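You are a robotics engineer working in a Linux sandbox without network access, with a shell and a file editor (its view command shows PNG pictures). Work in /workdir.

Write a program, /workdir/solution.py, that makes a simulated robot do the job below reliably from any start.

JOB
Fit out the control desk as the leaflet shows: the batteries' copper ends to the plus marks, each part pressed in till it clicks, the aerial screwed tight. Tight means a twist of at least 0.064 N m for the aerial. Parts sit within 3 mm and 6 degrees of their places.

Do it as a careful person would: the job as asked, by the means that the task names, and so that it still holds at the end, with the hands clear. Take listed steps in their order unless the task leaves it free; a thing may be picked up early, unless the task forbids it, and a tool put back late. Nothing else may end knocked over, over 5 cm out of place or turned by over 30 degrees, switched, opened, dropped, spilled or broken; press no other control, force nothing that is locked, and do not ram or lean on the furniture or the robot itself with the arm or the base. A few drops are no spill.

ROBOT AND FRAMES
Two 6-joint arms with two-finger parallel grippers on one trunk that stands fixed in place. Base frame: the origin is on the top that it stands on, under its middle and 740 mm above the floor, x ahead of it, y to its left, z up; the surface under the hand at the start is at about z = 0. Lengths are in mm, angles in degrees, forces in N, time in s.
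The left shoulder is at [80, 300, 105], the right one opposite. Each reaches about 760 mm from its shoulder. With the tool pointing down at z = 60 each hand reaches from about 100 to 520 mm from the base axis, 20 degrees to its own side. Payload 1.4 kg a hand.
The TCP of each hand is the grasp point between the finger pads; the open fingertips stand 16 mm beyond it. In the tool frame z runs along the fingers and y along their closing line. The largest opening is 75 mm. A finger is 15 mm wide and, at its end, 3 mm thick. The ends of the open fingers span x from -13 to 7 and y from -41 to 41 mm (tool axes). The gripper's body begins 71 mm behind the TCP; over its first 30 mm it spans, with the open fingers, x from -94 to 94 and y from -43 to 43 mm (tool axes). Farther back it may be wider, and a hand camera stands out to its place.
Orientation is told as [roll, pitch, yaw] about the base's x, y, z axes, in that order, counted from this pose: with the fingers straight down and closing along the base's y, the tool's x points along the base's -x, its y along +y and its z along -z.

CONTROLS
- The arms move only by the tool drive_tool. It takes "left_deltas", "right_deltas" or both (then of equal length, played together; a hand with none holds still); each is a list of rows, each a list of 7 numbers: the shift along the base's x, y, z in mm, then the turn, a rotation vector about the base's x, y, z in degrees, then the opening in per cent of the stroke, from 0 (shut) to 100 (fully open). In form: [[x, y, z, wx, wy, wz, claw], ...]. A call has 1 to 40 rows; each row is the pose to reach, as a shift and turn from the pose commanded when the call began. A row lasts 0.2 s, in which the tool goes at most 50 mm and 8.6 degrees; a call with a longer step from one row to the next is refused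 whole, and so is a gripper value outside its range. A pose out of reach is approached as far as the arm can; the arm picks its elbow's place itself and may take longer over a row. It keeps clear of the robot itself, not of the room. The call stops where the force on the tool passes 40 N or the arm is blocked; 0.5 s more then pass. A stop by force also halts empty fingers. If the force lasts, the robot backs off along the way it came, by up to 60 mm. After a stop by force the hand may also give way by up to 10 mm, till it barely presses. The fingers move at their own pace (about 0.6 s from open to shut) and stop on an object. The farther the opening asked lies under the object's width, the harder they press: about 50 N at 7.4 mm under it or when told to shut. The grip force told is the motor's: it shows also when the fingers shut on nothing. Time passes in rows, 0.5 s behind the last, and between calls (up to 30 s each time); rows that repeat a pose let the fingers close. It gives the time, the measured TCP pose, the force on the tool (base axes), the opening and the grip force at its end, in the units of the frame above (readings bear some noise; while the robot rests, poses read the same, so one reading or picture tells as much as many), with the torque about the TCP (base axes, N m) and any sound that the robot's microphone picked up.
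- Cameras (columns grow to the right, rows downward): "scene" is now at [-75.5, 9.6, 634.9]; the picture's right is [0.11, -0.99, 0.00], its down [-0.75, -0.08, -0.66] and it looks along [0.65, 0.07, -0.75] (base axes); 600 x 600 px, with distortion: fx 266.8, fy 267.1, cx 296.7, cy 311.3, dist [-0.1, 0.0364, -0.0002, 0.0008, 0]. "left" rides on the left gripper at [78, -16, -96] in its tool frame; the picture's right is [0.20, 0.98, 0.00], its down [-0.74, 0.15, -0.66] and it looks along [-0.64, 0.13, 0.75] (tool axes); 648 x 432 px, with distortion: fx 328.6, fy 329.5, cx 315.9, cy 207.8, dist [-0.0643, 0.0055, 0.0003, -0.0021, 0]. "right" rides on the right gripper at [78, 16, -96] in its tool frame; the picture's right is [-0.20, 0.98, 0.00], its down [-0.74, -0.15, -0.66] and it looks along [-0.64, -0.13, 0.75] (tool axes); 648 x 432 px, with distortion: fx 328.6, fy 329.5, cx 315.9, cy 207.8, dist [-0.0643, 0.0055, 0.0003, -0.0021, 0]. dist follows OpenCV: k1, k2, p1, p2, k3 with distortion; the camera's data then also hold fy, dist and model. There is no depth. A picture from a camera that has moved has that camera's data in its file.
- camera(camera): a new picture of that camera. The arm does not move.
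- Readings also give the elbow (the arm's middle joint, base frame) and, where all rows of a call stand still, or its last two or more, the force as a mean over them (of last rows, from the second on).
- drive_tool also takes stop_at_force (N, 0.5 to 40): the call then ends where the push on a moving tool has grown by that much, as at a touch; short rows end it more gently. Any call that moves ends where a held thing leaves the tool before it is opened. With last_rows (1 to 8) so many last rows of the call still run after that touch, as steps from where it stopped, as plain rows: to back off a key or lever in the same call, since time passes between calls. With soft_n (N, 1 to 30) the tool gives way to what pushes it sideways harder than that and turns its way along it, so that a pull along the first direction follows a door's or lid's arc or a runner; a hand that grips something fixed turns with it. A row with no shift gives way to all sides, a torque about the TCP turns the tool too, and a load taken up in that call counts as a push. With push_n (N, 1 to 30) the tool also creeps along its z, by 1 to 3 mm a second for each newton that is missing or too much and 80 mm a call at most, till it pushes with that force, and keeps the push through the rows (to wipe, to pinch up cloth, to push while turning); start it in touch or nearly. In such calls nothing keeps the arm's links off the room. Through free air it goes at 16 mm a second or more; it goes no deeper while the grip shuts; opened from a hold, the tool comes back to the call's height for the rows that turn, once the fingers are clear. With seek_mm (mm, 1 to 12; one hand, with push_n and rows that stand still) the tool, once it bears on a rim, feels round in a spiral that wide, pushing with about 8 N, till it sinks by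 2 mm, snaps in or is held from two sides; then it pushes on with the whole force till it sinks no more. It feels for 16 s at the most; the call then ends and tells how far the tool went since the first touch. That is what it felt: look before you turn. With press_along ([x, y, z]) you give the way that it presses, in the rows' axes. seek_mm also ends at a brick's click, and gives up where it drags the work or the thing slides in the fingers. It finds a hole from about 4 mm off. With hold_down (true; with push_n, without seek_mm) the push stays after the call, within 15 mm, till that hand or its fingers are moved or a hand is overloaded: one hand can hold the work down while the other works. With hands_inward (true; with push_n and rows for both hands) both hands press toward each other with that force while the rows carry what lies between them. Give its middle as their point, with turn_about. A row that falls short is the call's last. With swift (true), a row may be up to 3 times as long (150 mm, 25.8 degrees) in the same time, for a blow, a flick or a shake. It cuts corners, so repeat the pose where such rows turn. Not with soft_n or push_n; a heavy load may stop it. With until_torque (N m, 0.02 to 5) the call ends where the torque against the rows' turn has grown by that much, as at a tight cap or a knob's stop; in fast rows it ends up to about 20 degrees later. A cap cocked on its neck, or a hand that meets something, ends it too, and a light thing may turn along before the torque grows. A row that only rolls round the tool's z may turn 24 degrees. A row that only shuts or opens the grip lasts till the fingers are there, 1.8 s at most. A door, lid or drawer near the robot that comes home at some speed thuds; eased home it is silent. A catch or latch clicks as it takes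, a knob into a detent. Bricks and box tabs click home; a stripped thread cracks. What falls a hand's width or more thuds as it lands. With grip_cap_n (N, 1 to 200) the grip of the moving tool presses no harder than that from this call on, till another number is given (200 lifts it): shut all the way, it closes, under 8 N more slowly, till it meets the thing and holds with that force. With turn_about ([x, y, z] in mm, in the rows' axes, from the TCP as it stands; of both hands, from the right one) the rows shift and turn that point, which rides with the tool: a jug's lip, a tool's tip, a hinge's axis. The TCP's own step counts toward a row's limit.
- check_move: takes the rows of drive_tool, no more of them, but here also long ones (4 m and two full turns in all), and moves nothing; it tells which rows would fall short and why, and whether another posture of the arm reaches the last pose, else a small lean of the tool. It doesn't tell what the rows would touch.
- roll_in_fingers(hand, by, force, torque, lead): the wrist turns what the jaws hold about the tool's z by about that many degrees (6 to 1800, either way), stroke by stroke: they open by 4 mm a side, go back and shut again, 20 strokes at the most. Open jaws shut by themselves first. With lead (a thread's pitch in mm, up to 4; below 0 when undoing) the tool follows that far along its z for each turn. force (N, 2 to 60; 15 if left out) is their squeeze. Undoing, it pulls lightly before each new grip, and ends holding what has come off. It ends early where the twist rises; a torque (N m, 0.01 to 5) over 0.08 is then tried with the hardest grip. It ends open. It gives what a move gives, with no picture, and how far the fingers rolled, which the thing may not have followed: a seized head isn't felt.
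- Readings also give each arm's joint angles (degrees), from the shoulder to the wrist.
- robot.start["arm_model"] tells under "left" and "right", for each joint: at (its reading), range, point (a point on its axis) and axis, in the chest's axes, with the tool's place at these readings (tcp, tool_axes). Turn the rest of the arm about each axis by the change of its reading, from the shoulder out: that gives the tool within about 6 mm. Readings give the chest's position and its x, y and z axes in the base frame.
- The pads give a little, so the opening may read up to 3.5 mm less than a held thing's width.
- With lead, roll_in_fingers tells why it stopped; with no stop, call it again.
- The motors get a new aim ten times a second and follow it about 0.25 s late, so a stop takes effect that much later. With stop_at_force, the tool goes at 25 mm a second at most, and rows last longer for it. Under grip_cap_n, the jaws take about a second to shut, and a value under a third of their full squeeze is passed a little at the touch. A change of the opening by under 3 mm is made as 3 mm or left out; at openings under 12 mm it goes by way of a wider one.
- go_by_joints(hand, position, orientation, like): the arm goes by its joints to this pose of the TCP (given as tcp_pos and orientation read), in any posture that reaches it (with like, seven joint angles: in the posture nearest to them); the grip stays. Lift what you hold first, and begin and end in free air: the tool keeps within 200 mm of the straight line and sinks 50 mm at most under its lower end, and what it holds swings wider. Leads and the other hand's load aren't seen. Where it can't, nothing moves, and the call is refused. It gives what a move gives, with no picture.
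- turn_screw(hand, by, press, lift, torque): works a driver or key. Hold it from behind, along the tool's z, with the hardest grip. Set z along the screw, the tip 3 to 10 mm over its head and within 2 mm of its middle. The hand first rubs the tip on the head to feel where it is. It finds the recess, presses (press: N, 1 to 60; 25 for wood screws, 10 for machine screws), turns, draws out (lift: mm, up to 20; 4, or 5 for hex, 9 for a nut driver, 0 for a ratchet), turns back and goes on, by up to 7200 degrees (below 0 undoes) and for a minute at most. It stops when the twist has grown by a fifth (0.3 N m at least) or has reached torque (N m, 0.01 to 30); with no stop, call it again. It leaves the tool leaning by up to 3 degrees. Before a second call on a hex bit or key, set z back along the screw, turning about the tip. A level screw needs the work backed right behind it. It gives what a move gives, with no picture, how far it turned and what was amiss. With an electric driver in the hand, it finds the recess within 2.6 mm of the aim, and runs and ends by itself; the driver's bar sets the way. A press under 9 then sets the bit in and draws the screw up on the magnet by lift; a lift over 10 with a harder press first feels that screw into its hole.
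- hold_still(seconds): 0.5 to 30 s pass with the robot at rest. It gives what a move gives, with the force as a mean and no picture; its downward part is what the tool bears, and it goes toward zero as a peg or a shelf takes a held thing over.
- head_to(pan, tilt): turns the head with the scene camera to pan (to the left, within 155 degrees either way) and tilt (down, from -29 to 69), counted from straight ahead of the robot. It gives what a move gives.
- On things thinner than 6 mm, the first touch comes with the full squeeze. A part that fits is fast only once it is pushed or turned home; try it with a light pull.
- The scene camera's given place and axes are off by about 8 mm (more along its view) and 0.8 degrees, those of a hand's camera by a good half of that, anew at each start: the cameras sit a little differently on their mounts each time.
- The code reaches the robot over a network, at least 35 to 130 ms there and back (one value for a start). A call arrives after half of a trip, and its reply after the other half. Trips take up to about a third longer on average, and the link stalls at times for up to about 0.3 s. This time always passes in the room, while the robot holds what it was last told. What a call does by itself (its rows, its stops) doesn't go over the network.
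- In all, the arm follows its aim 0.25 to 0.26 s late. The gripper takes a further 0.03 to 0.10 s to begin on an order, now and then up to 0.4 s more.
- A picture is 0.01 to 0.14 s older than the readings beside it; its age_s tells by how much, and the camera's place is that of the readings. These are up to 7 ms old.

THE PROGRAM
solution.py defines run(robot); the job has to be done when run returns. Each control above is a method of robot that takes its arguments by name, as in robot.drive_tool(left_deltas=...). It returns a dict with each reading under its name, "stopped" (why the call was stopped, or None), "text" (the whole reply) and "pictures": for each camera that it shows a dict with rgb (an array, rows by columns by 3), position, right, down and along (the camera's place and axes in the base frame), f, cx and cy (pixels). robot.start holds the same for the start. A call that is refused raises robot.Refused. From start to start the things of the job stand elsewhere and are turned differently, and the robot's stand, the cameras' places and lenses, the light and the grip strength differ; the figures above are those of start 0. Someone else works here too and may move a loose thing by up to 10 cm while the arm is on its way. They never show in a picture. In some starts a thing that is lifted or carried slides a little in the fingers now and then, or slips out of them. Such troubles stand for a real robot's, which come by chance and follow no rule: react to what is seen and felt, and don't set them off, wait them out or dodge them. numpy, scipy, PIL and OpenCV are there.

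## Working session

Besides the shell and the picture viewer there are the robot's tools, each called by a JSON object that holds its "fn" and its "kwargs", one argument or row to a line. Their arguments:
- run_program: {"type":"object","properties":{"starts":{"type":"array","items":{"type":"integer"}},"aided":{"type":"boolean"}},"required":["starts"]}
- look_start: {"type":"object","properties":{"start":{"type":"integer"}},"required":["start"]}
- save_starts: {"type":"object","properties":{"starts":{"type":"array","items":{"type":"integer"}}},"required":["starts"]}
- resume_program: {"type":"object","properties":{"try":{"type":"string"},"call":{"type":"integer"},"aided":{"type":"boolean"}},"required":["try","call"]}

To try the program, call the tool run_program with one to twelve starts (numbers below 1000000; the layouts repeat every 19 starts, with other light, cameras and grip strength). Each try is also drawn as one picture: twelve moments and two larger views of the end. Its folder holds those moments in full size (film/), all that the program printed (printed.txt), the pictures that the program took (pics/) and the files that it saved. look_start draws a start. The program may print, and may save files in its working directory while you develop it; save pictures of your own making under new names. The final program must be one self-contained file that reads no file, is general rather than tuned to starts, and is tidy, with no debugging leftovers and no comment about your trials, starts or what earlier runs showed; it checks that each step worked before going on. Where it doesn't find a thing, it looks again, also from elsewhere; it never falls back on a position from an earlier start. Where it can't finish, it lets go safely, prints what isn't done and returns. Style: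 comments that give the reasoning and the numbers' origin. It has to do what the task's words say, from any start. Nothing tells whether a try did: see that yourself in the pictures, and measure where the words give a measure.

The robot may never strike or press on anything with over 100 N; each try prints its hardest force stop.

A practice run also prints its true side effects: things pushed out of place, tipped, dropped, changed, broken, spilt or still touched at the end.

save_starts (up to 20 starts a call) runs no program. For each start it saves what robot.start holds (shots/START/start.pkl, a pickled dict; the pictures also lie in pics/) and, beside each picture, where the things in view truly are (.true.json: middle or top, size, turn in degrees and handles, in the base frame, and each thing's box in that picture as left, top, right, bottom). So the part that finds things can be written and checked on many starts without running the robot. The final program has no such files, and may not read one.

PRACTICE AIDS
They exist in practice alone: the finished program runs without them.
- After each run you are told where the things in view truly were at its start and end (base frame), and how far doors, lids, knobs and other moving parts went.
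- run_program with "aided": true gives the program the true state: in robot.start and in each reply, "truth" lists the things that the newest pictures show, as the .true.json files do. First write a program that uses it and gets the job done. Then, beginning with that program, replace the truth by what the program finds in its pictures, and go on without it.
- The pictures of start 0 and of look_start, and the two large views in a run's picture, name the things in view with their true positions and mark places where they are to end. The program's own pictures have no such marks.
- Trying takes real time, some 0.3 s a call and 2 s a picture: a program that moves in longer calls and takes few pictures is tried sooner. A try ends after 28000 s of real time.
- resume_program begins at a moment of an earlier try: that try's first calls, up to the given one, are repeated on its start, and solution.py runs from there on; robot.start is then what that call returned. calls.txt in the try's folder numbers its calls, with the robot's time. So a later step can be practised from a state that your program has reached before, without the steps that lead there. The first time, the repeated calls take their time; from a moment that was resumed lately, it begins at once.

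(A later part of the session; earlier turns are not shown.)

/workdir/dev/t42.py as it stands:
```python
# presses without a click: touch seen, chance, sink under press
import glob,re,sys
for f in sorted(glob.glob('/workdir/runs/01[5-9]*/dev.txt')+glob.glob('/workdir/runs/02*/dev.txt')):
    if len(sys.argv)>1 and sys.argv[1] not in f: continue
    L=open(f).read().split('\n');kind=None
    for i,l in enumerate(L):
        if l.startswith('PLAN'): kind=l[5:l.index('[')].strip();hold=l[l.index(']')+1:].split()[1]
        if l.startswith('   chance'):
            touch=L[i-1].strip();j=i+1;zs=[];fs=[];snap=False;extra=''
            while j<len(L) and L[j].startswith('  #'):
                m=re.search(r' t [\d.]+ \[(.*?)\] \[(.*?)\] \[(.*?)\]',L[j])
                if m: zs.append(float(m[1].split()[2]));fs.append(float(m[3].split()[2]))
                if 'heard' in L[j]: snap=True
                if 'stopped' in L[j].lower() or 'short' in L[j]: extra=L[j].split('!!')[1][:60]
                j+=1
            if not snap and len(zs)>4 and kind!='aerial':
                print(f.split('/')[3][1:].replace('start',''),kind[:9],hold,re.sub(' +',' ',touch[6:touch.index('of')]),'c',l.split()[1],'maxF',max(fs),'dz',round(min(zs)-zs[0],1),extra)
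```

```bash
cd /workdir; cat dev/lg.sh dev/cl.sh dev/seg.sh; ls runs | tail -14; ls runs/019_start57; grep -n "PRESS\|SETBACK" runs/019_start57/dev.txt | head -50
```

```text
#!/bin/bash
# lg.sh RUN [from-regex] : compact log
sed -n "/${2:-PLAN}/,\$p" /workdir/runs/$1/dev.txt | sed 's/ !! stops so far: [0-9]*\(, the hardest at [0-9]* N\)\?$//' | grep -v "^  #.* pic \|ease miss\|^   aim\|^   desk" | awk '!/^  #/ || /!!/' | cut -c1-${W:-170} | uniq
#!/bin/bash
# cl.sh RUN from to : very compact log
/workdir/dev/lg.sh $1 "$2" | sed "1!{/$3/,\$d}" | grep -v "load \[0. 0. 0. 0. 0. 0.\]\|found\|hover\|down\|doubt\|every row is in" | sed 's/support//; s/^ *//; s/drive.*!!//; s/stops so far: [0-9]*//' | cut -c1-100 | paste -sd'|' | sed 's/|PLAN/\nPLAN/g; s/|chance/ c/g; s/  */ /g'
#!/bin/bash
# seg.sh RUN pattern before after
grep -F -m1 -B${3:-8} -A${4:-2} -- "$2" /workdir/runs/$1/dev.txt | sed 's/ !! stops so far.*$//' | grep -v " pic " | cut -c1-${W:-200}; echo
018_start55
018_start56
019_start57
019_start58
019_start60
019_start61
019_start63
019_start65
019_start67
019_start68
019_start69
019_start71
019_start74
019_start75
calls.txt
dev.txt
film
film.png
keep.pkl
pics
printed.txt
solution.py
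99:PRESS battery left 60 0 0.04
171:PRESS battery left 0 0 0.51
196:SETBACK the battery doesn't click
197:PRESS battery left 120 0 0.58
268:PRESS battery left 60 0 0.02
338:PRESS battery left 60 0 0.06
412:PRESS battery cover left 330 0 1.43
599:PRESS trim knob left 60 -15 3.12
624:SETBACK the trim knob doesn't click
625:PRESS trim knob left 30 -15 3.44
649:SETBACK the trim knob doesn't click
650:PRESS trim knob left 90 -15 3.45
722:PRESS arming plug right 150 -15 3.07
745:SETBACK the arming plug doesn't click
746:PRESS arming plug right 120 -15 3.37
771:SETBACK the arming plug doesn't click
772:PRESS arming plug right 180 -15 3.4
876:PRESS joystick module left 60 -15 2.39
901:SETBACK the joystick module isn't in its seat
911:SETBACK the joystick module isn't as it was last seen
953:SETBACK the joystick module isn't as it was last seen
1057:SETBACK the joystick module can't be fitted as it lies in the fingers
1125:SETBACK the joystick module can't be fitted as it lies in the fingers
1214:SETBACK stopped in row 3 (left hand): the force on the tool passed its limit at 40 N (the readings are from after the stop); the commanded pose is now the measured one
1278:SETBACK the desk isn't where it was
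1349:SETBACK stopped in row 2 (left hand): the force on the tool passed its limit at 41 N (the readings are from after the stop); the commanded pose is now the measured one
1411:SETBACK the joystick module can't be fitted as it lies in the fingers
1443:SETBACK the joystick module isn't as it was last seen
1493:SETBACK stopped in row 1 (left hand): the force on the tool passed its limit at 40 N (the readings are from after the stop); the commanded pose is now the measured one
1526:SETBACK the joystick module isn't as it was last seen
```

```bash
cd /workdir; cat dev/devtools.py; cat dev/data.py | head -80
```

```text
import pickle as _pickle, time as _time, json as _json
np.set_printoptions(precision=1, suppress=True, linewidth=220)
_LOG = open("dev.txt", "w")
def log(*a):
    print(*[round(float(x), 2) if isinstance(x, (float, np.floating)) else x for x in a], file=_LOG); _LOG.flush()
_KEEP = open("keep.pkl", "wb")
def keep(tag, **k):
    """dumps records; Views are stored without their pixels (pics/ has them, in order)"""
    def slim(v):
        if isinstance(v, View):
            return dict(n=v.picture.get("n"), cam=v.picture.get("cam"), pose=v.pose, balance=v.balance)
        return v
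    _pickle.dump((tag, {a: slim(b) for a, b in k.items()}), _KEEP); _KEEP.flush()
class Spy:
    def __init__(s, robot):
        s.r = robot; s.start = robot.start; s.Refused = robot.Refused; s.n = 0; s.pics = 0; s.truth = list(robot.start.get("truth", [])); s.t = 0
    def __getattr__(s, name):
        def call(**k):
            r = getattr(s.r, name)(**k); s.n += 1
            if "truth" in r: s.truth = r["truth"]
            if name == "camera":
                s.pics += 1; r["pictures"][k["camera"]].update(n=s.pics, cam=k["camera"]); log(f"  #{s.n} pic {s.pics} {k['camera']}"); return r
            h = k.get("hand") or ("left" if "left_deltas" in k else "right" if "right_deltas" in k else s.__dict__.get("h", "left")); s.h = h
            extra = [l for l in r["text"].split("\n") if not l.startswith(("left_", "right_", "time", "chest", "head", "left joints", "right joints")) and l.strip()]
            s.t = r.get("time", s.t)
            log(f"  #{s.n} {name[:5]} {h[0]}", *[f"{len(b)}r {np.round(b[-1], 1)}" if "deltas" in a else f"{a}={b}" for a, b in k.items() if a != "hand"], "t", r.get("time"),
                *[np.array(r[h + "_" + a]) for a in ("tcp_pos", "orientation", "wrist_force", "gripper_width")] if "time" in r else [], *(["!!"] + extra if extra else []))
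            return r
        return call
import sys,pickle,glob,json,os
sys.path.insert(0,'/workdir/dev')
from lib import *
np.set_printoptions(precision=1,suppress=True,linewidth=220)
def picfiles(run): return [f for f in sorted(glob.glob(f'/workdir/runs/{run}/pics/*.png'),key=lambda f:int(os.path.basename(f).split('_')[0])) if not os.path.basename(f).startswith('000')]
def loadpic(f):
    j=json.load(open(f[:-4]+'.json'));j['rgb']=cv2.imread(f)[...,::-1].copy()
    if 'f' not in j: print(list(j))
    return j
def records(run,tags=None):
    F=picfiles(run);out=[]
    with open(f'/workdir/runs/{run}/keep.pkl','rb') as fh:
        while True:
            try: tag,k=pickle.load(fh)
            except EOFError: break
            if tags and tag not in tags: continue
            for a,b in list(k.items()):
                if isinstance(b,dict) and 'cam' in b and b['n']:
                    k[a]=View(loadpic(F[b['n']-1]),b['pose'],b['balance']);k[a].file=F[b['n']-1];k[a].n=b['n']
            out.append((tag,k))
    return out
def crop(view,point,half=60,scale=4,overlay=None,label=None):
    c=view.project(np.array([point],float))[0];x0,y0=np.round(c-half).astype(int)
    M=np.array([[scale,0,-x0*scale+(scale-1)/2],[0,scale,-y0*scale+(scale-1)/2]],float)
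    im=cv2.warpAffine(view.picture['rgb'][...,::-1],M,(int(2*half*scale),)*2,flags=cv2.INTER_CUBIC)
    for px,col in overlay or []:
        for p in px@M[:,:2].T+M[:,2]: cv2.circle(im,tuple(int(round(v*4)) for v in p),4,col,-1,cv2.LINE_AA,2)
    im=im[::-1,::-1].copy()
    if label: cv2.putText(im,label,(3,14),0,0.45,(0,255,255),1,cv2.LINE_AA)
    return im
def sheet(ims,cols,out='/workdir/v/a.png'):
    ims=list(ims)
    while len(ims)%cols: ims.append(ims[0]*0)
    cv2.imwrite(out,np.vstack([np.hstack(ims[i:i+cols]) for i in range(0,len(ims),cols)]))
K={k.name:k for k in KINDS}
def board_of(s):
    from layouts import layout
    L={t['name']:t for t in layout(s%19)};return shift(*L['radio board']['centre'][:2],9)@rot_z(L['radio board']['yaw']+90)
def prepared(run):
    s=int(run.split('start')[1]);R=records(run);B=board_of(s)
    end=[k for t,k in R if t=='end'][0];desk=desk_pose(*end['cal'][18:]);bal={}
    for t,k in R:
        if 'view' not in k: continue
        v=k['view'];cover_hand(v,v.pose@inverse(end['mounts'][k['hand']]),k['width'])
        if t=='desk' and k['hand'] not in bal:
            pts=apply(k['fit'],np.c_[(*grid(np.arange(-110,111,10.),[-62,26,62]),np.zeros(69))])
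            px=v.project(pts);bal[k['hand']]=neutralising(v.lookup(v.picture['rgb'],px[v.shows(px)]))
        v.balance=np.float32(bal[k['hand']])
    return R,B,desk
def P(pos,ori):
    T=shift(*pos);T[:3,:3]=Rotation.from_euler('xyz',ori,degrees=True).as_matrix()@TOOL_DOWN[:3,:3];return T
```

```bash
cd /workdir; sed -n 70,200p runs/019_start57/dev.txt | cut -c1-170 | grep -v " pic "
```

```text
  #36 drive l 2r [-0.1 -1.8 -9.4  0.2 -0.1 -0.2  0. ] t 95.3 [325.6  91.6  74.6] [   2.6   -2.6 -102.8] [ 0.8 -0.3  1.4] 12.9
  #37 drive l 2r [-0.1 -1.3 -9.   0.4 -0.2 -0.2  0. ] t 96.3 [325.8  88.1  65.5] [   2.8   -2.1 -103.2] [0.6 0.9 2.3] 12.9
    ease miss [-0.4  2.4  0.3  0.1  0.1  0.2]
   desk [-0.6 -1.4  0.   0.1 -0.4 -0.3] 0.96 229.96
   load [0. 0. 0. 0. 0. 0.] support 0.68 w 12.9 
  #39 drive l 1r [-0.3  0.6 -2.6  0.1 -0.   0.   0. ] t 98.9 [325.6  89.5  62.4] [   2.7   -2.  -103. ] [-1.9  1.8 -0.7] 12.9
  #40 drive l 1r [-0.4  0.1 -2.2  0.  -0.1 -0.1  0. ] t 99.7 [325.3  88.6  60.8] [   2.7   -2.  -103.2] [-0.5  0.9  0.1] 12.9
  #41 drive l 1r [-0.4  1.1 -2.9  0.1 -0.1  0.1  0. ] t 100.5 [324.5  89.9  57.4] [   2.6   -1.8 -103.1] [0.9 0.3 0.3] 12.9
    ease miss [ 0.3  0.   0.3 -0.1 -0.2  0. ]
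  #42 drive l 1r [ 0.   0.  -2.5  0.   0.   0.   0. ] t 101.2 [324.4  90.3  54.2] [   2.7   -1.9 -103.1] [ 1.6 -2.   1.6] 12.9
  #43 drive l 1r [ 0.   0.  -2.5  0.   0.   0.   0. ] t 102.0 [324.2  90.   53.7] [   2.7   -1.9 -103.1] [ 0.8 -0.9  4.2] 12.9
  #44 drive l 1r [ 0.   0.  -2.5  0.   0.   0.   0. ] t 102.8 [324.3  90.   53.6] [   2.9   -2.  -103.2] [ 1.  -0.7  4.7] 12.9
  #45 drive l 4r [-5.5  1.  -2.9  0.2  1.7  0.   0. ] t 104.2 [323.4  89.6  53.4] [   2.7   -2.1 -103.2] [ 0.  -0.1  4.3] 12.9
   desk [-1.2 -1.   0.1 -0.1 -0.  -0.3] 0.95 216.01
   load [-0.2 -0.1  0.2 -0.  -0.5 -0. ] support 0.68 w 12.9 moved
   touch [-0.9 -1.   6.5 -0.5 -0.  -0.1] of 10 z 52.64
   chance 0.73
   desk [-1.2 -1.   0.1 -0.1 -0.  -0.3] 0.95 216.03
   load [0. 0. 0. 0. 0. 0.] support 0.68 w 12.9 
   pressed [-0.9 -1.   6.5 -0.5 -0.  -0.1]
  #48 drive l 1r [ 5.1 -1.8  7.9 -0.7 -1.5 -0.1  0. ] t 107.5 [323.9  89.9  54.2] [   2.9   -2.  -103. ] [ 0.6 -1.3 -0.2] 12.9
  #49 drive l 1r [ 0.   0.   0.   0.   0.   0.  29.9] t 108.5 [323.7  89.8  54. ] [   2.9   -2.  -103.1] [-0.3 -1.3 -0.1] 22.9
  #50 drive l 6r [-0.4  0.4 45.1  0.  -0.   0.  29.9] t 110.4 [323.6  90.6  94.2] [   2.6   -1.8 -103. ] [-0.4  0.3 -0.7] 22.9
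   desk [-0.3  0.   0.7  0.1 -0.1 -0.2] 0.95 264.38
   seated [-0.4  0.1  4.3 -1.8  0.9  1.9] 0.81 0.93
PRESS battery left 60 0 0.04
  #52 drive l 8r [ 2.4  2.5  3.1 -1.9  2.5 60.5  0. ] t 113.2 [325.2  92.  103.2] [ -0.2  -3.3 -42.7] [-5.2  3.2 -2.1] 0.0
   desk [-0.6  1.   0.1  0.2  0.4  0.1] 0.96 386.66
   seated [ 1.  -0.5  2.3 -2.1  0.2  1. ] 0.71 0.97
  #54 drive l 3r [ -0.4   0.9 -26.6   0.2   0.4   0.1   0. ] t 114.8 [324.5  93.2  77. ] [ -0.1  -3.2 -42.6] [ 1.  -1.1  1.6] 0.0
  #55 drive l 1r [ 0.2  0.  -4.7  0.1  0.1  0.   0. ] t 115.6 [323.9  93.2  72.2] [ -0.1  -2.6 -42.7] [-1.7  1.2  0. ] 0.0
  #56 drive l 1r [ 0.8  0.1 -4.6 -0.2 -0.1  0.1  0. ] t 116.4 [325.3  92.8  68.2] [ -0.1  -2.9 -42.6] [ 0.2 -0.1  1.2] 0.0
  #57 drive l 1r [-0.1  0.4 -5.1  0.   0.2  0.1  0. ] t 117.2 [325.7  93.5  63.8] [ -0.3  -2.7 -42.3] [-0.8  1.   1.2] 0.0
    ease miss [-0.6 -0.2 -0.9  0.  -0.1 -0.2]
  #58 drive l 1r [ 0.   0.  -2.5  0.   0.   0.   0. ] t 118.0 [325.6  93.6  61.7] [ -0.3  -2.8 -42.3] [-1.5  0.8  0.5] 0.0
  #59 drive l 1r [ 0.   0.  -2.5  0.   0.   0.   0. ] t 118.8 [326.2  93.7  60.9] [ -0.3  -2.9 -42.2] [ 1.4 -1.4  2.2] 0.0
  #60 drive l 1r [ 0.   0.  -2.5  0.   0.   0.   0. ] t 119.6 [326.4  93.4  60.1] [ -0.3  -3.1 -42.2] [ 2.6 -3.9  5.7] 0.0
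  #61 drive l 4r [ -2.5   1.6 -10.6   0.8   1.2  -0.    0. ] t 121.0 [326.   93.3  56.1] [ -0.5  -3.2 -42.4] [ 1.9 -0.7  7.7] 0.0
  #62 drive l 4r [ -2.4   1.7 -15.6   0.5   0.8  -0.    0. ] t 122.4 [325.2  92.5  53.5] [ -0.5  -3.3 -42.4] [ 1.1 -0.9 14.8] 0.0 !! heard: snap
  #63 drive l 5r [ 4.5 -3.1 23.8 -1.2 -1.8  0.   0. ] t 124.0 [325.8  93.5  55.1] [ -0.5  -3.  -42.3] [-2.3  0.1  1.9] 0.0
  #64 drive l 4r [ 0.4 -0.3  4.6 -0.1 -0.2  0.   0. ] t 125.4 [325.9  92.3  56.2] [ -0.5  -2.9 -42.4] [ 0.3 -0.6 -0.8] 0.0
  #65 drive l 7r [-0.2 -1.3 46.2 -0.2 -0.1 -0.2  0. ] t 127.4 [326.7  92.3  98.1] [ -0.5  -2.5 -42.4] [ 0.   0.7 -1.4] 0.0
   desk [-1.2  0.4  0.8  0.2  0.2 -0.1] 0.96 380.48
   seated [-0.3  0.4 -1.5 -0.5  0.3  0.7] 0.62 0.97
PLAN battery [188.  291.7  15.9] left 0 13.59 False
  #67 check l 9r [-126.1  194.4  -37.5    1.7   -1.3  -10.8    0. ] t None !! every row is in reach
  #68 drive l 7r [-126.1  194.3  -27.5    1.7   -1.3  -10.8   29.3] t 131.1 [198.9 287.2  73.8] [  1.2  -1.9 -53.3] [ 2.9 -2.7  2.2] 22.0
   hover battery [187.3 292.8  15.8] moved [1.3 0.2] cost 12.05 score 0.87 rise 0.02
  #70 drive l 1r [-0.7  1.4  0.  -0.2 -0.1  0.1 29.3] t 132.2 [199.5 288.1  73.5] [  1.4  -2.2 -53.3] [ 1.  -1.4  0.8] 22.0
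  #71 drive l 2r [  0.2  -0.1 -20.3  -0.    0.   -0.   29.3] t 133.2 [198.8 289.3  54.6] [  1.7  -2.5 -53.3] [0.1 1.  1.7] 22.0
  #72 drive l 2r [ 0.1 -0.4 -8.7 -0.1 -0.   0.  29.3] t 134.2 [199.6 288.5  47.3] [  1.7  -2.6 -53.4] [ 0.2 -0.3  1.2] 22.0
  #73 drive l 2r [-0.3 -0.2 -9.6 -0.1  0.   0.1 29.3] t 135.2 [200.  288.1  36.5] [  1.5  -2.8 -53.2] [ 2.5 -1.4  0.9] 22.0
  #74 drive l 2r [-0.5 -0.2 -8.1  0.1  0.  -0.1 29.3] t 136.2 [199.  287.4  28.4] [  1.6  -2.8 -53.2] [0.6 0.6 0.4] 22.0
    ease miss [ 0.2  0.6  0.3  0.   0.1 -0.1]
  #75 drive l 1r [0. 0. 0. 0. 0. 0. 0.] t 137.2 [198.7 287.4  28.5] [  1.5  -2.8 -53.2] [-0.4  0.   1.2] 12.9
  #76 drive l 6r [ 0.   0.1 36.5 -0.  -0.   0.1  0. ] t 139.0 [199.6 287.6  62.2] [  1.5  -2.8 -53.2] [ 0.5  0.6 -1. ] 12.9
   load [-0.2 -0.1 -0.7  0.   0.9  0.1] support 0.85 w 12.9 moved
  #78 check l 9r [ 112.4 -250.5  -17.9   -0.3   -0.8  -49.3    0. ] t None !! every row is in reach
  #79 drive l 8r [ 112.2 -250.3   17.1   -0.3   -0.8  -49.3    0. ] t 142.0 [310.3  38.2  82.8] [   2.5   -3.2 -102.6] [-3.1  4.  -2.6] 12.9
   desk [-0.6  0.1  1.3  0.1 -0.1 -0.3] 0.95 212.32
   load [0. 0. 0. 0. 0. 0.] support 0.8 w 12.9 
   aim [-0.  0.  0.]
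  #81 drive l 2r [-0.2 -0.5 -8.4  0.1  0.1 -0.1  0. ] t 144.4 [310.3  37.4  76.1] [   2.3   -3.2 -102.6] [ 0.4 -0.6 -0.1] 12.9
  #82 drive l 2r [-0.3 -0.3 -9.6  0.1  0.  -0.2  0. ] t 145.4 [310.6  37.1  65.5] [   2.3   -3.3 -102.9] [ 0.7  0.5 -0.1] 12.9
    ease miss [-0.7  0.1  0.6  0.2 -0.   0. ]
   desk [-0.2 -1.3  1.  -0.3 -0.1 -0.3] 0.97 195.56
   load [ 0.  -0.2 -0.  -0.  -0.1 -0.1] support 0.75 w 12.9 moved
  #84 drive l 1r [-0.  -0.5 -2.6 -0.  -0.  -0.   0. ] t 147.1 [310.8  36.3  62.6] [   2.4   -3.3 -103. ] [-0.1 -1.   1.1] 12.9
  #85 drive l 1r [-0.2 -0.2 -2.3 -0.   0.   0.   0. ] t 147.9 [311.4  36.2  60.9] [   2.3   -3.2 -102.9] [ 0.4 -0.1  0.9] 12.9
  #86 drive l 1r [-0.6 -0.5 -2.9 -0.1 -0.1 -0.1  0. ] t 148.7 [309.8  36.2  57.6] [   2.3   -3.2 -103. ] [ 0.8 -0.7  0.6] 12.9
    ease miss [ 0.7 -0.5  0.2 -0.1 -0.1  0. ]
  #87 drive l 1r [ 0.   0.  -2.5  0.   0.   0.   0. ] t 149.5 [309.5  36.   55.5] [   2.3   -3.2 -103.1] [-2.5  3.4 -0.6] 12.9
  #88 drive l 1r [ 0.   0.  -2.5  0.   0.   0.   0. ] t 150.3 [309.9  35.8  53.1] [   2.4   -3.3 -103. ] [ 0.6 -0.1  0.9] 12.9
  #89 drive l 1r [ 0.   0.  -2.5  0.   0.   0.   0. ] t 151.1 [309.7  35.5  53. ] [   2.4   -3.3 -103. ] [ 0.5 -0.7  3.8] 12.9
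  #90 drive l 1r [ 0.   0.  -2.5  0.   0.   0.   0. ] t 151.9 [309.9  35.6  52.8] [   2.4   -3.3 -103. ] [1.5 0.1 3.8] 12.9
  #91 drive l 4r [-4.7  1.7 -0.8  0.5  1.5  0.   0. ] t 153.3 [309.5  35.2  52.6] [   2.1   -3.2 -103.1] [1.1 0.7 3.1] 12.9
   desk [-1.3 -1.7  0.6 -0.2 -0.  -0.3] 0.95 182.89
   load [-0.7 -0.   0.3 -0.  -1.1 -0. ] support 0.75 w 12.9 moved
   touch [-0.2 -0.7  6.  -1.   0.5 -0.1] of 10 z 52.08
   chance 0.9
   desk [-1.3 -1.7  0.6 -0.2 -0.  -0.2] 0.95 183.01
   load [0. 0. 0. 0. 0. 0.] support 0.75 w 12.9 
   pressed [-0.2 -0.7  6.  -1.   0.4 -0.1]
  #94 drive l 1r [ 4.9 -1.6  8.4 -0.6 -1.5 -0.1  0. ] t 156.3 [310.1  35.8  53.8] [   2.2   -3.2 -102.9] [-0.9  1.3 -0.7] 12.9
  #95 drive l 1r [ 0.   0.   0.   0.   0.   0.  29.9] t 157.3 [310.   35.5  53.7] [   2.2   -3.2 -102.9] [ 0.3  0.5 -0.1] 22.9
  #96 drive l 6r [ 0.1  1.  45.1  0.  -0.   0.  29.9] t 159.2 [309.7  36.5  95.4] [   2.   -3. -103.] [-2.6  4.  -2.5] 22.9
   desk [-1.1 -0.1  1.6 -0.1 -0.  -0.3] 0.97 207.09
   seated [ 0.2 -0.6  4.2 -1.5  0.6  1.1] 0.72 0.93
PRESS battery left 0 0 0.51
  #98 drive l 1r [ 0.7  0.9  4.6  0.9 -0.3  0.5  0. ] t 160.9 [311.2  36.7 101.1] [   2.4   -2.7 -102.7] [-0.7  0.  -0.5] 0.0
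   desk [-0.4 -0.5  1.3 -0.1 -0.1 -0.2] 0.94 228.65
   seated [-0.  -1.2  2.9  1.1  0.2  0.4] 0.75 0.92
  #100 drive l 3r [ -0.4  -0.6 -24.8  -0.1  -0.1  -0.2   0. ] t 162.4 [310.7  36.8  81.4] [   2.5   -2.7 -102.7] [-0.5  0.   1.1] 0.0
  #101 drive l 1r [-0.3 -0.1 -5.3  0.1  0.  -0.   0. ] t 163.2 [310.2  36.8  74.9] [   2.4   -2.6 -102.9] [-1.4  2.5  0.5] 0.0
  #102 drive l 1r [-0.1 -0.2 -4.5  0.1 -0.   0.1  0. ] t 164.1 [310.5  35.7  69.6] [   2.3   -2.5 -102.8] [ 4.4 -4.5  1.6] 0.0
  #103 drive l 1r [-0.5  0.5 -4.5  0.2 -0.1 -0.   0. ] t 164.9 [309.7  36.7  65.9] [   2.4   -2.1 -102.8] [ 1.8 -2.1 -0.2] 0.0
    ease miss [ 0.2 -0.3 -0.5 -0.2  0.1 -0. ]
  #104 drive l 1r [ 0.   0.  -2.5  0.   0.   0.   0. ] t 165.7 [309.1  36.7  63.1] [   2.3   -2.  -102.8] [ 1.7 -1.6  2.2] 0.0
  #105 drive l 1r [ 0.   0.  -2.5  0.   0.   0.   0. ] t 166.5 [309.2  36.5  62.6] [   2.4   -2.1 -102.8] [ 1.  -0.8  3.1] 0.0
  #106 drive l 1r [ 0.   0.  -2.5  0.   0.   0.   0. ] t 167.3 [309.2  36.5  61.8] [   2.4   -2.1 -102.8] [ 1.3 -2.2  4.9] 0.0
  #107 drive l 4r [-11.    2.9 -14.3   0.9   3.7   0.1   0. ] t 168.7 [301.2  40.1  52.3] [   0.1   -1.9 -102.8] [-1.2  1.6  0.9] 0.0
  #108 drive l 4r [ -8.4   3.2 -22.4   0.6   2.4   0.1   0. ] t 170.1 [299.  40.  41.] [  -0.8   -2.  -102.7] [ 0.7 -1.8 11. ] 0.0
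  #109 drive l 4r [ -8.1   3.8 -21.8   0.5   2.1   0.1   0. ] t 171.5 [298.3  39.9  39.7] [   0.2   -3.  -102.7] [ 0.7 -2.6 21.4] 0.0
  #110 drive l 4r [ -7.9   3.5 -11.6   0.5   2.1   0.2   0. ] t 172.9 [296.4  40.9  37.7] [   0.1   -3.  -102.7] [ 0.2  0.2 25.6] 0.0
  #111 drive l 4r [ -8.2   3.9 -11.8   0.5   2.1   0.2   0. ] t 174.6 [296.   41.8  33.7] [  -0.1   -3.  -102.7] [ 0.5 -2.5 30. ] 0.0
  #112 drive l 4r [ -8.7   4.5 -13.1   0.5   2.1   0.3   0. ] t 176.0 [295.2  41.4  32.7] [   0.3   -3.4 -102.7] [ 1.7 -0.9 38.1] 0.0
  #113 drive l 11r [ 50.5 -21.2  68.7  -3.3 -14.   -1.    0. ] t 178.8 [301.   41.7  42.3] [   0.8   -2.  -102.6] [-3.5  0.7  1.6] 0.0
  #114 drive l 4r [ 1.9 -0.6 13.  -0.1 -0.6 -0.   0. ] t 180.2 [302.   41.1  45.2] [   0.9   -1.8 -102.9] [-0.2 -0.9  1.2] 0.0
  #115 drive l 7r [-7.3  4.7 48.   0.4  1.3 -0.1  0. ] t 182.2 [301.6  41.4  87.8] [   0.7   -1.9 -103.1] [ 0.3 -0.5  0. ] 0.0
   desk [-0.1  0.6  1.6 -0.1 -0.1 -0.1] 0.96 232.59
   seated [ 0.3  0.2  0.5 -0.2  0.1  1.1] 0.69 0.82
SETBACK the battery doesn't click
PRESS battery left 120 0 0.58
  #117 drive l 16r [ 10.6  -4.7  12.6  -3.    3.4 120.2   0. ] t 187.0 [312.9  36.5 102.8] [-2.9 -1.4 17.1] [-0.9 -0.2  0.8] 0.0
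   desk [-0.2 -0.2  0.1 -0.2  0.2  0.2] 0.89 318.88
```

```bash
cd /workdir; sed -n 599,675p runs/019_start57/dev.txt | cut -c1-170 | grep -v " pic "
```

```text
PRESS trim knob left 60 -15 3.12
  #383 drive r 17r [ -56.  -441.   291.3  -11.7  -41.8  -26.4   46. ] t 515.5 [ 285.9 -402.7  410.4] [  0.1 -59.9 -24.8] [2.2 2.  4.5] 34.8
  #384 drive l 14r [  66.9 -380.6 -278.5    6.2   43.9  -64.8    0. ] t 519.2 [351.4  24.2 136.4] [ -0.7 -18.6 -42. ] [ 2.1 -0.4  1.3] 0.0
   desk [ 0.4 -1.3  0.7 -0.1 -0.3  0. ] 0.98 111.22
   seated [ 0.3 -0.1  0.3  0.1 -0.2  0.1] 0.89 0.98
  #386 drive l 3r [  0.4  -1.4 -27.8  -0.1  -0.2   0.1   0. ] t 520.7 [351.4  21.7 109. ] [ -0.8 -18.6 -42. ] [ 1.2 -0.9 -0.4] 0.0
  #387 drive l 1r [-0.2  0.1 -5.6  0.1  0.  -0.1  0. ] t 521.5 [350.2  22.  102.1] [ -0.8 -18.3 -42. ] [ 1.8 -0.5  1.4] 0.0
  #388 drive l 1r [ 0.6  0.  -4.7  0.1 -0.1 -0.2  0. ] t 522.3 [351.5  21.1  97.8] [ -0.7 -18.7 -42.5] [ 0.9 -0.5  0.2] 0.0
  #389 drive l 1r [-0.5  0.8 -5.6  0.3  0.1 -0.   0. ] t 523.1 [350.4  22.9  91.7] [ -0.6 -18.3 -42.5] [ 0.1 -1.4  0.6] 0.0
    ease miss [ 0.5 -0.8  0.5  0.  -0.1 -0. ]
  #390 drive l 1r [ 0.   0.  -2.5  0.   0.   0.   0. ] t 523.9 [350.5  22.8  91.3] [ -0.6 -18.3 -42.5] [ 1.5 -0.7  1.7] 0.0
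  #391 drive l 1r [ 0.   0.  -2.5  0.   0.   0.   0. ] t 524.7 [350.2  22.6  91.2] [ -0.6 -18.5 -42.5] [ 1.7 -0.8  4.1] 0.0
  #392 drive l 4r [-18.2  17.4 -18.3   5.1   5.3  -0.    0. ] t 526.1 [348.5  24.7  89.3] [ -0.3 -17.7 -42.6] [ 2.3 -0.6  8.2] 0.0
  #393 drive l 4r [-13.1  12.5 -17.2   3.4   3.5  -0.    0. ] t 527.5 [347.8  26.1  88.1] [ -0.5 -17.7 -42.6] [ 1.4 -2.3 14.2] 0.0
  #394 drive l 4r [-11.9  11.4 -13.1   2.9   3.1  -0.    0. ] t 528.9 [345.6  26.8  85.4] [ -0.5 -17.8 -42.7] [ 2.3 -3.1 18.3] 0.0
  #395 drive l 4r [-12.5  12.  -13.1   2.9   3.1  -0.    0. ] t 530.3 [345.   27.3  84.1] [ -0.6 -18.1 -42.7] [ 2.1 -3.6 24.1] 0.0
  #396 drive l 4r [-12.6  12.1 -10.3   2.9   3.1  -0.    0. ] t 531.7 [343.6  27.4  79.3] [ -0.7 -18.1 -42.7] [ 2.9 -2.9 28.5] 0.0
  #397 drive l 4r [-13.6  13.  -12.    2.9   3.1  -0.    0. ] t 533.3 [342.9  28.   77.8] [ -0.7 -18.6 -42.8] [ 2.4 -3.4 35.4] 0.0
  #398 drive l 11r [ 78.9 -75.4  73.8 -19.3 -20.2   0.    0. ] t 536.2 [349.5  24.4  90.3] [ -0.5 -19.7 -42.5] [-0.3 -0.7  8.2] 0.0
  #399 drive l 4r [ 3.1 -2.9 17.1 -0.8 -0.9  0.   0. ] t 537.6 [350.3  23.   91.8] [ -0.3 -18.4 -42.6] [-1.3  0.4  0.1] 0.0
  #400 drive l 7r [-0.8  0.1 46.5 -0.3 -0.2  0.4  0. ] t 539.6 [350.1  22.  138.1] [ -0.4 -18.8 -42.2] [-1.5  4.  -3.4] 0.0
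   desk [-0.2 -1.8  0.9 -0.1 -0.2 -0. ] 0.99 110.0
   seated [ 0.3 -0.1  0.6 -0.3 -0.3  0.1] 0.87 0.98
SETBACK the trim knob doesn't click
PRESS trim knob left 30 -15 3.44
  #402 drive l 4r [  2.5   2.2  -5.    1.1  -0.8 -30.    0. ] t 541.4 [352.6  24.8 134.3] [  1.3 -18.6 -72.6] [-0.9  1.1  0.9] 0.0
   desk [ 0.8 -1.1  0.5 -0.4 -0.1  0.1] 0.94 114.27
   seated [ 0.2 -0.3  0.5 -0.4  0.1 -0.1] 0.94 0.98
  #404 drive l 3r [  0.9  -1.  -27.6  -0.4  -0.1   0.1   0. ] t 542.8 [353.   24.5 107.8] [  1.1 -18.3 -72.5] [ 0.5 -1.7  0.4] 0.0
  #405 drive l 1r [ 0.2 -0.  -5.2  0.   0.  -0.2  0. ] t 543.6 [353.   25.  103.5] [  1.1 -18.3 -72.5] [0.6 0.2 0.6] 0.0
  #406 drive l 1r [ 0.3 -0.4 -5.8  0.   0.  -0.3  0. ] t 544.4 [353.8  24.3  98.5] [  1.3 -18.3 -72.9] [0.3 0.2 0.5] 0.0
  #407 drive l 1r [-0.1  0.  -6.  -0.   0.2 -0.1  0. ] t 545.2 [353.7  24.6  92.3] [  1.  -18.3 -72.9] [ 0.6 -1.7  1.7] 0.0
    ease miss [-0.2 -0.2 -0.1  0.1 -0.  -0. ]
  #408 drive l 1r [ 0.   0.  -2.5  0.   0.   0.   0. ] t 546.0 [353.4  24.3  91.1] [  1.1 -18.3 -72.9] [ 0.8 -1.3  3.1] 0.0
  #409 drive l 1r [ 0.   0.  -2.5  0.   0.   0.   0. ] t 546.8 [353.4  24.2  90.8] [  1.1 -18.3 -72.9] [ 2.  -0.2  3.9] 0.0
  #410 drive l 4r [-17.1  17.2 -17.4   5.1   5.    0.1   0. ] t 548.2 [351.8  26.6  89.5] [  0.6 -17.9 -73. ] [-1.5 -0.7  5.8] 0.0
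  #411 drive l 4r [-12.3  12.3 -16.6   3.4   3.3   0.1   0. ] t 549.6 [350.5  27.2  88. ] [  0.5 -17.8 -73.2] [ 2.2 -2.4 14.1] 0.0
  #412 drive l 4r [-11.3  11.2 -13.4   3.    2.9   0.    0. ] t 551.0 [349.7  27.2  86.9] [  0.8 -18.3 -73.3] [ 1.9 -2.1 18.1] 0.0
  #413 drive l 4r [-11.6  11.5 -11.7   3.    2.9   0.    0. ] t 552.4 [347.7  27.9  84.1] [  0.6 -18.  -73.2] [ 1.5 -2.9 24.1] 0.0
  #414 drive l 4r [-12.2  12.1 -11.9   3.    2.9   0.    0. ] t 553.8 [346.9  28.1  79.2] [  0.6 -17.9 -73.3] [ 3.3 -3.2 29.5] 0.0
  #415 drive l 4r [-13.   12.8 -12.4   2.9   2.9  -0.    0. ] t 555.2 [346.5  28.7  77.9] [  0.7 -18.1 -73.5] [ 2.8 -5.1 35.9] 0.0
  #416 drive l 11r [ 74.8 -74.3  74.6 -19.4 -19.   -0.2   0. ] t 558.0 [352.9  24.8  90.2] [  1.4 -19.1 -73.4] [-4.1  4.6  3.4] 0.0
  #417 drive l 4r [ 2.9 -2.9 16.9 -0.8 -0.8 -0.   0. ] t 559.4 [354.5  24.8  91.9] [  0.6 -18.2 -73. ] [-1.   0.4 -0.2] 0.0
  #418 drive l 7r [ 0.4  1.1 46.7 -0.1  0.2  0.4  0. ] t 561.4 [355.6  25.4 137.4] [  0.8 -18.7 -72.8] [-1.8  1.3 -1. ] 0.0
   desk [ 0.6 -0.8  0.7 -0.3 -0.2  0.1] 0.97 114.97
   seated [ 0.3 -0.2  0.6 -0.3 -0.1  0. ] 1.0 0.98
SETBACK the trim knob doesn't click
PRESS trim knob left 90 -15 3.45
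  #420 drive l 8r [-4.7 -4.  -5.1 -1.6  2.5 60.   0. ] t 564.3 [350.7  21.5 131.1] [ -2.3 -17.3 -11.8] [-2.2  2.6 -1.3] 0.0
   desk [ 0.2 -1.3  0.9 -0.   0.1  0.1] 1.0 130.0
   seated [ 0.2 -0.1  0.7 -0.3 -0.3  0. ] 0.95 0.98
  #422 drive l 3r [  0.4  -1.5 -27.4  -0.    0.1   0.1   0. ] t 565.8 [349.2  19.8 105. ] [ -2.3 -17.1 -11.9] [ 1.6 -1.2  1. ] 0.0
  #423 drive l 1r [ 0.3 -0.1 -4.2 -0.  -0.1 -0.   0. ] t 566.6 [349.6  19.9 100.1] [ -2.3 -17.1 -11.9] [ 1.8 -1.9  0.6] 0.0
  #424 drive l 1r [ 0.2 -0.2 -3.7 -0.  -0.2 -0.   0. ] t 567.5 [349.7  20.   96.9] [ -2.4 -17.6 -11.6] [ 4.4 -4.2  1.4] 0.0
  #425 drive l 1r [ 0.3 -0.4 -4.4  0.1  0.1 -0.2  0. ] t 568.3 [350.6  19.6  95. ] [ -2.4 -17.9 -11.5] [ 0.5 -0.5  1.2] 0.0
    ease miss [-0.6 -0.1 -2.5  0.2  0.5 -0.4]
  #426 drive l 1r [ 0.   0.  -2.5  0.   0.   0.   0. ] t 569.1 [350.6  19.4  92.6] [ -2.5 -17.9 -11.5] [ 2.1 -1.   0.6] 0.0
  #427 drive l 1r [ 0.   0.  -2.5  0.   0.   0.   0. ] t 570.0 [351.1  20.2  91.1] [ -2.6 -17.8 -11.6] [ 0.4 -0.2  2.2] 0.0
  #428 drive l 1r [ 0.   0.  -2.5  0.   0.   0.   0. ] t 570.8 [350.7  19.7  91. ] [ -2.5 -17.9 -11.7] [1.  0.  4.7] 0.0
  #429 drive l 4r [-17.8  17.  -19.9   5.    5.2  -0.1   0. ] t 572.2 [348.8  19.8  89.2] [ -2.  -17.3 -11.9] [ 1.8 -1.8  7.8] 0.0
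  #430 drive l 4r [-12.8  12.2 -17.1   3.3   3.5  -0.1   0. ] t 573.6 [347.6  21.2  87.5] [ -2.3 -17.3 -11.7] [ 2.8 -2.3 15.7] 0.0
  #431 drive l 4r [-11.7  11.2 -13.7   2.9   3.   -0.1   0. ] t 575.0 [345.7  22.8  85.1] [ -2.3 -17.3 -11.6] [ 2.4 -2.6 18.8] 0.0
  #432 drive l 4r [-12.2  11.7 -12.9   2.9   3.   -0.1   0. ] t 576.4 [345.3  23.4  83. ] [ -2.4 -17.3 -11.7] [ 2.  -1.9 22.3] 0.0
  #433 drive l 4r [-12.6  12.  -11.2   2.9   3.   -0.1   0. ] t 577.8 [343.8  23.4  78.2] [ -2.3 -17.1 -11.7] [ 0.7 -0.8 27. ] 0.0 !! heard: snap
  #434 drive l 9r [ 64.2 -61.3  63.8 -16.1 -17.    0.4   0. ] t 580.2 [350.2  20.5  89.2] [ -3.  -19.  -11.5] [-2.9  2.7  3.1] 0.0
  #435 drive l 4r [ 3.  -2.8 15.6 -0.8 -0.9  0.   0. ] t 581.6 [351.1  19.1  91.7] [ -2.3 -18.  -11.7] [ 1.3 -2.1  2.4] 0.0
  #436 drive l 7r [ 0.2  0.5 47.5 -0.1 -0.4  0.6  0. ] t 583.6 [351.   17.7 140.1] [ -2.7 -18.4 -11.2] [-1.9  1.3 -2. ] 0.0
   desk [-0.2 -1.8  0.8 -0.1  0.1  0.1] 1.0 125.0
   seated [ 0.2  0.  -0.6 -0.5 -0.2 -0.1] 0.95 0.98
PLAN arming plug [ 235.9 -188.9   17.8] right 7 94.45 False
  #438 drive l 14r [-67.3 384.9 273.8   6.8 -42.3  36.5   0. ] t 590.4 [284.3 402.  412.7] [ -0.9 -60.1  26. ] [0.1 2.2 4. ] 0.0
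```

```bash
cd /workdir; sed -n 845,912p runs/019_start57/dev.txt | cut -c1-170 | grep -v " pic \|ease miss"; cd dev; python3 t42.py 018 | head -40
```

```text
   aim [-0.  0.  0.]
  #556 drive l 2r [ 0.1  0.8 -8.6 -0.3 -0.3 -0.1  0. ] t 749.2 [328.8 163.8 102.2] [-3.  15.7 76.9] [ 0.8 -0.8  0.5] 30.2 !! stops so far: 1, the hardest at 40 N
  #557 drive l 2r [ -0.9   0.1 -10.2  -0.1  -0.1  -0.4   0. ] t 750.2 [327.1 163.8  91.6] [-3.1 15.7 76.4] [-4.5 -0.1  0.2] 30.2 !! stops so far: 1, the hardest at 40 N
   desk [-1.2 -0.3 -0.8 -0.2 -0.2 -0.1] 0.96 55.0
   load [0. 0. 0. 0. 0. 0.] support 0.77 w 30.2 
  #559 drive l 1r [ 0.2  0.1 -2.8 -0.  -0.   0.   0. ] t 753.1 [327.7 164.2  89.2] [-3.3 15.7 76.3] [ 0.3 -0.3  1.2] 30.2 !! stops so far: 1, the hardest at 40 N
  #560 drive l 1r [-0.  -0.  -3.2  0.   0.1  0.   0. ] t 753.9 [327.9 164.   86. ] [-3.3 15.7 76.3] [0.2 1.  0.6] 30.2 !! stops so far: 1, the hardest at 40 N
  #561 drive l 1r [-0.   0.2 -2.9 -0.   0.   0.   0. ] t 754.7 [328.1 163.9  83.3] [-3.3 15.7 76.3] [ 0.1 -0.1  0.1] 30.2 !! stops so far: 1, the hardest at 40 N
  #562 drive l 1r [ 0.   0.  -2.5  0.   0.   0.   0. ] t 755.5 [327.6 164.4  81.1] [-3.3 15.7 76.3] [ 3.6 -1.5  0.6] 30.2 !! stops so far: 1, the hardest at 40 N
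  #563 drive l 1r [ 0.   0.  -2.5  0.   0.   0.   0. ] t 756.3 [328.1 164.1  79.6] [-3.4 15.7 76.3] [ 0.5 -0.6  2.1] 30.2 !! stops so far: 1, the hardest at 40 N
  #564 drive l 1r [ 0.   0.  -2.5  0.   0.   0.   0. ] t 757.1 [327.7 164.1  78.6] [-3.5 15.8 76.3] [0.4 0.6 3.6] 30.2 !! stops so far: 1, the hardest at 40 N
  #565 drive l 1r [ 0.   0.  -2.5  0.   0.   0.   0. ] t 757.9 [328.1 164.2  78. ] [-3.5 15.9 76.3] [ 0.5 -0.5  4.6] 30.2 !! stops so far: 1, the hardest at 40 N
  #566 drive l 4r [-5.   7.7 -2.6  2.9  1.3 -0.   0. ] t 759.3 [327.  164.6  78. ] [-3.2 15.6 76.4] [ 0.7 -0.5  3.1] 30.2 !! stops so far: 1, the hardest at 40 N
   desk [-2.6  0.3 -1.6  0.  -0.2 -0.3] 1.0 48.0
   load [0. 0. 0. 0. 0. 0.] support 0.78 w 30.2 
   touch [ 0.3 -0.1 10.4 -0.1 -0.   0.1] of 14 z 75.41
   chance 0.83
   desk [-2.6  0.3 -1.7  0.1 -0.2 -0.3] 1.0 48.0
   load [0. 0. 0. 0. 0. 0.] support 0.78 w 30.2 
   pressed [ 0.3 -0.1 10.4 -0.1  0.   0.2]
  #569 drive l 1r [ 4.  -8.6 10.8 -2.3 -1.2  0.4  0. ] t 761.6 [326.4 162.7  79.4] [-2.9 15.9 77. ] [-4.2  1.2 -0.9] 30.2 !! stops so far: 1, the hardest at 40 N
  #570 drive l 1r [ 0.   0.   0.   0.   0.   0.  52.9] t 762.6 [326.9 162.6  79.7] [-3.2 15.6 76.8] [ 0.2  0.6 -0.6] 40.0 !! stops so far: 1, the hardest at 40 N
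  #571 drive l 6r [ 2.8 14.  49.   0.1 -0.   0.  52.9] t 764.4 [328.9 175.8 127.4] [-3.  15.5 76.9] [ 0.2 -1.1 -0.4] 40.0 !! stops so far: 1, the hardest at 40 N
   desk [-1.8 -0.1 -1.2  0.4 -0.1 -0.2] 1.0 73.95
   seated [ 0.3 -0.2 10.3 -1.1 -0.1  1. ] 0.93 0.67
PRESS joystick module left 60 -15 2.39
  #573 drive l 16r [  -7.8  -17.8   25.8   15.6  -37.3 -115.1    0. ] t 769.0 [321.3 159.3 153.6] [ -0.4 -17.6 -41.9] [-1.5 -0.2 -0.1] 0.0 !! stops so far: 1, the hardest
   desk [ 0.4 -0.1 -0.6  0.2 -0.1 -0.2] 0.97 177.58
   seated [-0.1  0.3  9.5  1.2  0.9  0.2] 0.98 0.93
  #575 drive l 2r [  0.8  -0.4 -19.8   0.2  -0.1  -0.2   0. ] t 770.3 [322.  157.6 134.4] [ -0.3 -18.  -42. ] [ 2.6 -1.3  1.4] 0.0 !! stops so far: 1, the hardest at 40 N
  #576 drive l 1r [ 0.3  0.9 -4.5  0.2 -0.2 -0.3  0. ] t 771.1 [322.  159.5 131.1] [  0.  -17.8 -42.5] [ 3.3 -2.4  1.2] 0.0 !! stops so far: 1, the hardest at 40 N
  #577 drive l 1r [ 0.5  0.2 -5.3  0.  -0.2 -0.2  0. ] t 771.9 [322.4 159.1 123.8] [  0.4 -18.  -43.1] [ 1.7 -1.4  1.1] 0.0 !! stops so far: 1, the hardest at 40 N
  #578 drive l 1r [ 0.4  1.1 -3.3  0.1 -0.1 -0.   0. ] t 772.7 [322.7 159.5 121.8] [  0.4 -18.  -43.1] [1.6 0.  0.1] 0.0 !! stops so far: 1, the hardest at 40 N
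  #579 drive l 1r [ 0.   0.  -2.5  0.   0.   0.   0. ] t 773.5 [322.9 159.1 120.7] [  0.5 -18.2 -43.4] [ 2.6 -1.1  2.7] 0.0 !! stops so far: 1, the hardest at 40 N
  #580 drive l 1r [ 0.   0.  -2.5  0.   0.   0.   0. ] t 774.3 [324.3 159.7 120.2] [  0.6 -18.6 -43.3] [ 3.5 -2.6  3.8] 0.0 !! stops so far: 1, the hardest at 40 N
  #581 drive l 4r [-21.1  11.1 -15.6   3.2   6.    0.1   0. ] t 775.7 [313.5 166.2 116.7] [  0.  -16.  -43.2] [-0.4 -0.8  9.2] 0.0 !! stops so far: 1, the hardest at 40 N
  #582 drive l 4r [-15.1   8.  -15.3   2.1   4.    0.    0. ] t 777.1 [311.2 166.7 115.2] [ -0.2 -15.9 -43.2] [-1.4  0.  17.1] 0.0 !! stops so far: 1, the hardest at 40 N
  #583 drive l 4r [-13.6   7.2 -10.6   1.9   3.5   0.    0. ] t 778.5 [306.8 168.3 112.9] [ -0.5 -15.5 -43. ] [-0.2 -0.9 21.7] 0.0 !! stops so far: 1, the hardest at 40 N
  #584 drive l 4r [-14.1   7.5 -10.1   1.9   3.5   0.    0. ] t 779.9 [261.  189.9  63.4] [ -5.3   0.  -42.2] [-2.6  0.1 -1.1] 0.0 !! stops so far: 1, the hardest at 40 N
  #585 check l 6r [-23.4  12.2 -52.5   1.8   3.3   0.    0. ] t None !! every row is in reach
  #586 drive l 6r [-23.4  12.2 -52.5   1.8   3.3   0.    0. ] t 781.8 [248.6 199.2  32.9] [ -4.7   0.4 -42.1] [ 1.1 -0.1 16.1] 0.0 !! stops so far: 1, the hardest at 40 N
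  #587 check l 5r [-20.6  10.8 -31.1   1.7   3.1   0.    0. ] t None !! every row is in reach
  #588 drive l 5r [-20.6  10.8 -31.1   1.7   3.1   0.    0. ] t 783.1 [240.7 201.   30.2] [ -5.3   0.9 -42.1] [-0.6  0.8  5.1] 0.0 !! stops so far: 2, the hardest at 40 N
  #589 drive l 7r [ 83.3 -38.3  -0.   -8.4 -18.2  -0.7   0. ] t 785.2 [246.5 201.4  28.6] [ -4.3  -0.3 -42.5] [-14.1   6.5  12.7] 0.0 !! stops so far: 2, the hardest at 4
  #590 drive l 14r [-77.8  38.9  43.6   8.4  16.6   0.4   0. ] t 788.6 [252.2 201.3  68.7] [ -3.6  -1.4 -42.4] [-2.2  1.7 -2.6] 0.0 !! stops so far: 2, the hardest at 40 
   desk [-1.1  1.4 -0.8  0.3  0.1 -0.6] 0.98 56.0
   seated [0. 0. 0. 0. 0. 0.] 0.0 0.5
SETBACK the joystick module isn't in its seat
  #592 drive l 5r [ 5.8 -0.1 30.  -0.2 -1.3  0.1  0. ] t 790.4 [258.8 200.6  97.8] [ -3.1  -2.4 -42.3] [ 0.2  0.6 -0.9] 0.0 !! stops so far: 2, the hardest at 40 N
  #593 drive l 2r [ 28.1  11.   56.4   2.   -4.2  -1.6 100. ] t 792.8 [285.  208.8 157.3] [  1.3  -4.5 -44.4] [-4.8  2.2 -3. ] 74.5 !! stops so far: 2, the hardest at 40 
    found joystick module [304.1 170.7  59.2] up [ 0.  1. -0.] 0.62 []
PLAN joystick module [304.1 170.7  62.6] left 4 113.66 True
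  #595 check l 12r [ 26.8 -46.7 -43.5 -32.2 -49.7  27.3 100. ] t None !! every row is in reach
  #596 drive l 10r [-22.2 -34.7 -50.6 -32.4 -49.3  27.6  52.3] t 797.2 [264.3 177.2 106.4] [ -5.6 -62.   -9.7] [1.5 2.4 1.5] 39.5 !! stops so far: 2, the hardest at 40 N
    doubt joystick module [304.1 170.7  62.6] 0.23 0.37
SETBACK the joystick module isn't as it was last seen
  #598 drive l 12r [ 17.9 -32.   55.4 -17.4  62.   51.3 100. ] t 801.3 [281.7 146.  159.6] [-2.9 -0.5 45.6] [-3.9  0.9 -3.8] 75.0 !! stops so far: 2, the hardest at 40 N
18_44 arming pl 8 [ 3. -1.2 14.3 -1. -0.7 -0.3]  c 0.01 maxF 28.3 dz -8.9  stops so far: 1 stopped in row 4 (right hand): the arm was 
18_45 joystick  0 [-0.1 -0.4 8.9 -0.3 -0.3 -0.3]  c 0.94 maxF 13.2 dz -2.7  stops so far: 2, the hardest at 40 N stopped in row 3 (left
18_47 arming pl 7 [ 0.7 -0.1 5.4 -1.9 0.2 -0.9]  c 0.95 maxF 9.1 dz 0.0  stops so far: 1 stopped in row 4 (right hand): the arm was 
18_48 joystick  2 [ 0.8 -0.1 9.8 -0. -0.4 0. ]  c 0.95 maxF 26.1 dz -15.0  stops so far: 1 stopped in row 4 (right hand): the arm was 
18_53 arming pl 8 [ 0.3 1.5 11.9 2.8 1.4 -0.3]  c 0.16 maxF 26.7 dz -25.8  stops so far: 1 stopped in row 4 (right hand): the arm was 
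18_53 joystick  1 [ 0. 0. 10.2 -0.8 -0.1 -0.1]  c 0.84 maxF 33.8 dz -13.5 
18_53 joystick  1 [ 0.1 -0. 9.3 0.4 0.3 -0. ]  c 0.24 maxF 12.4 dz -3.6  stops so far: 2, the hardest at 40 N stopped in row 3 (left
18_55 joystick  0 [ 0.5 -0.1 9.8 0.1 -0.3 0.3]  c 0.88 maxF 32.8 dz -11.1  stops so far: 1, the hardest at 41 N stopped in row 3 (righ
18_55 joystick  0 [-1.7 -1.6 13.8 0.3 2. 0. ]  c 0.0 maxF 31.6 dz -6.3  stops so far: 2, the hardest at 41 N stopped in row 3 (righ
18_55 joystick  0 [ 0.6 -0. 4.6 0.2 -0.6 -0.1]  c 0.97 maxF 33.9 dz -8.4 
18_55 joystick  0 [-0.6 -0.4 8.5 -0.4 0.9 -0.5]  c 0.94 maxF 35.1 dz -6.9 
18_55 joystick  0 [-0.3 -0.6 9. -0.9 0.5 0.1]  c 0.3 maxF 32.2 dz -7.9  stops so far: 5, the hardest at 46 N stopped in row 4 (righ
18_55 joystick  0 [ 1.7 0.9 13.3 0. 0.1 -0.1]  c 0.0 maxF 34.0 dz -4.8 
18_56 arming pl 7 [-0.4 -0. 5.5 0.4 -0.9 0.8]  c 0.96 maxF 7.3 dz 0.0  stops so far: 1 stopped in row 4 (right hand): the arm was 
18_56 joystick  1 [-0.1 0.2 8.7 0.4 -0.3 0.3]  c 0.95 maxF 35.6 dz -14.6 
18_56 joystick  1 [-0. 0.4 9.5 0.4 -0.2 -0.4]  c 0.35 maxF 29.5 dz -13.6  stops so far: 2, the hardest at 40 N stopped in row 4 (righ
18_56 joystick  1 [-0. 0.5 5.1 0.2 -0.7 0. ]  c 0.67 maxF 33.7 dz -10.8 
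```

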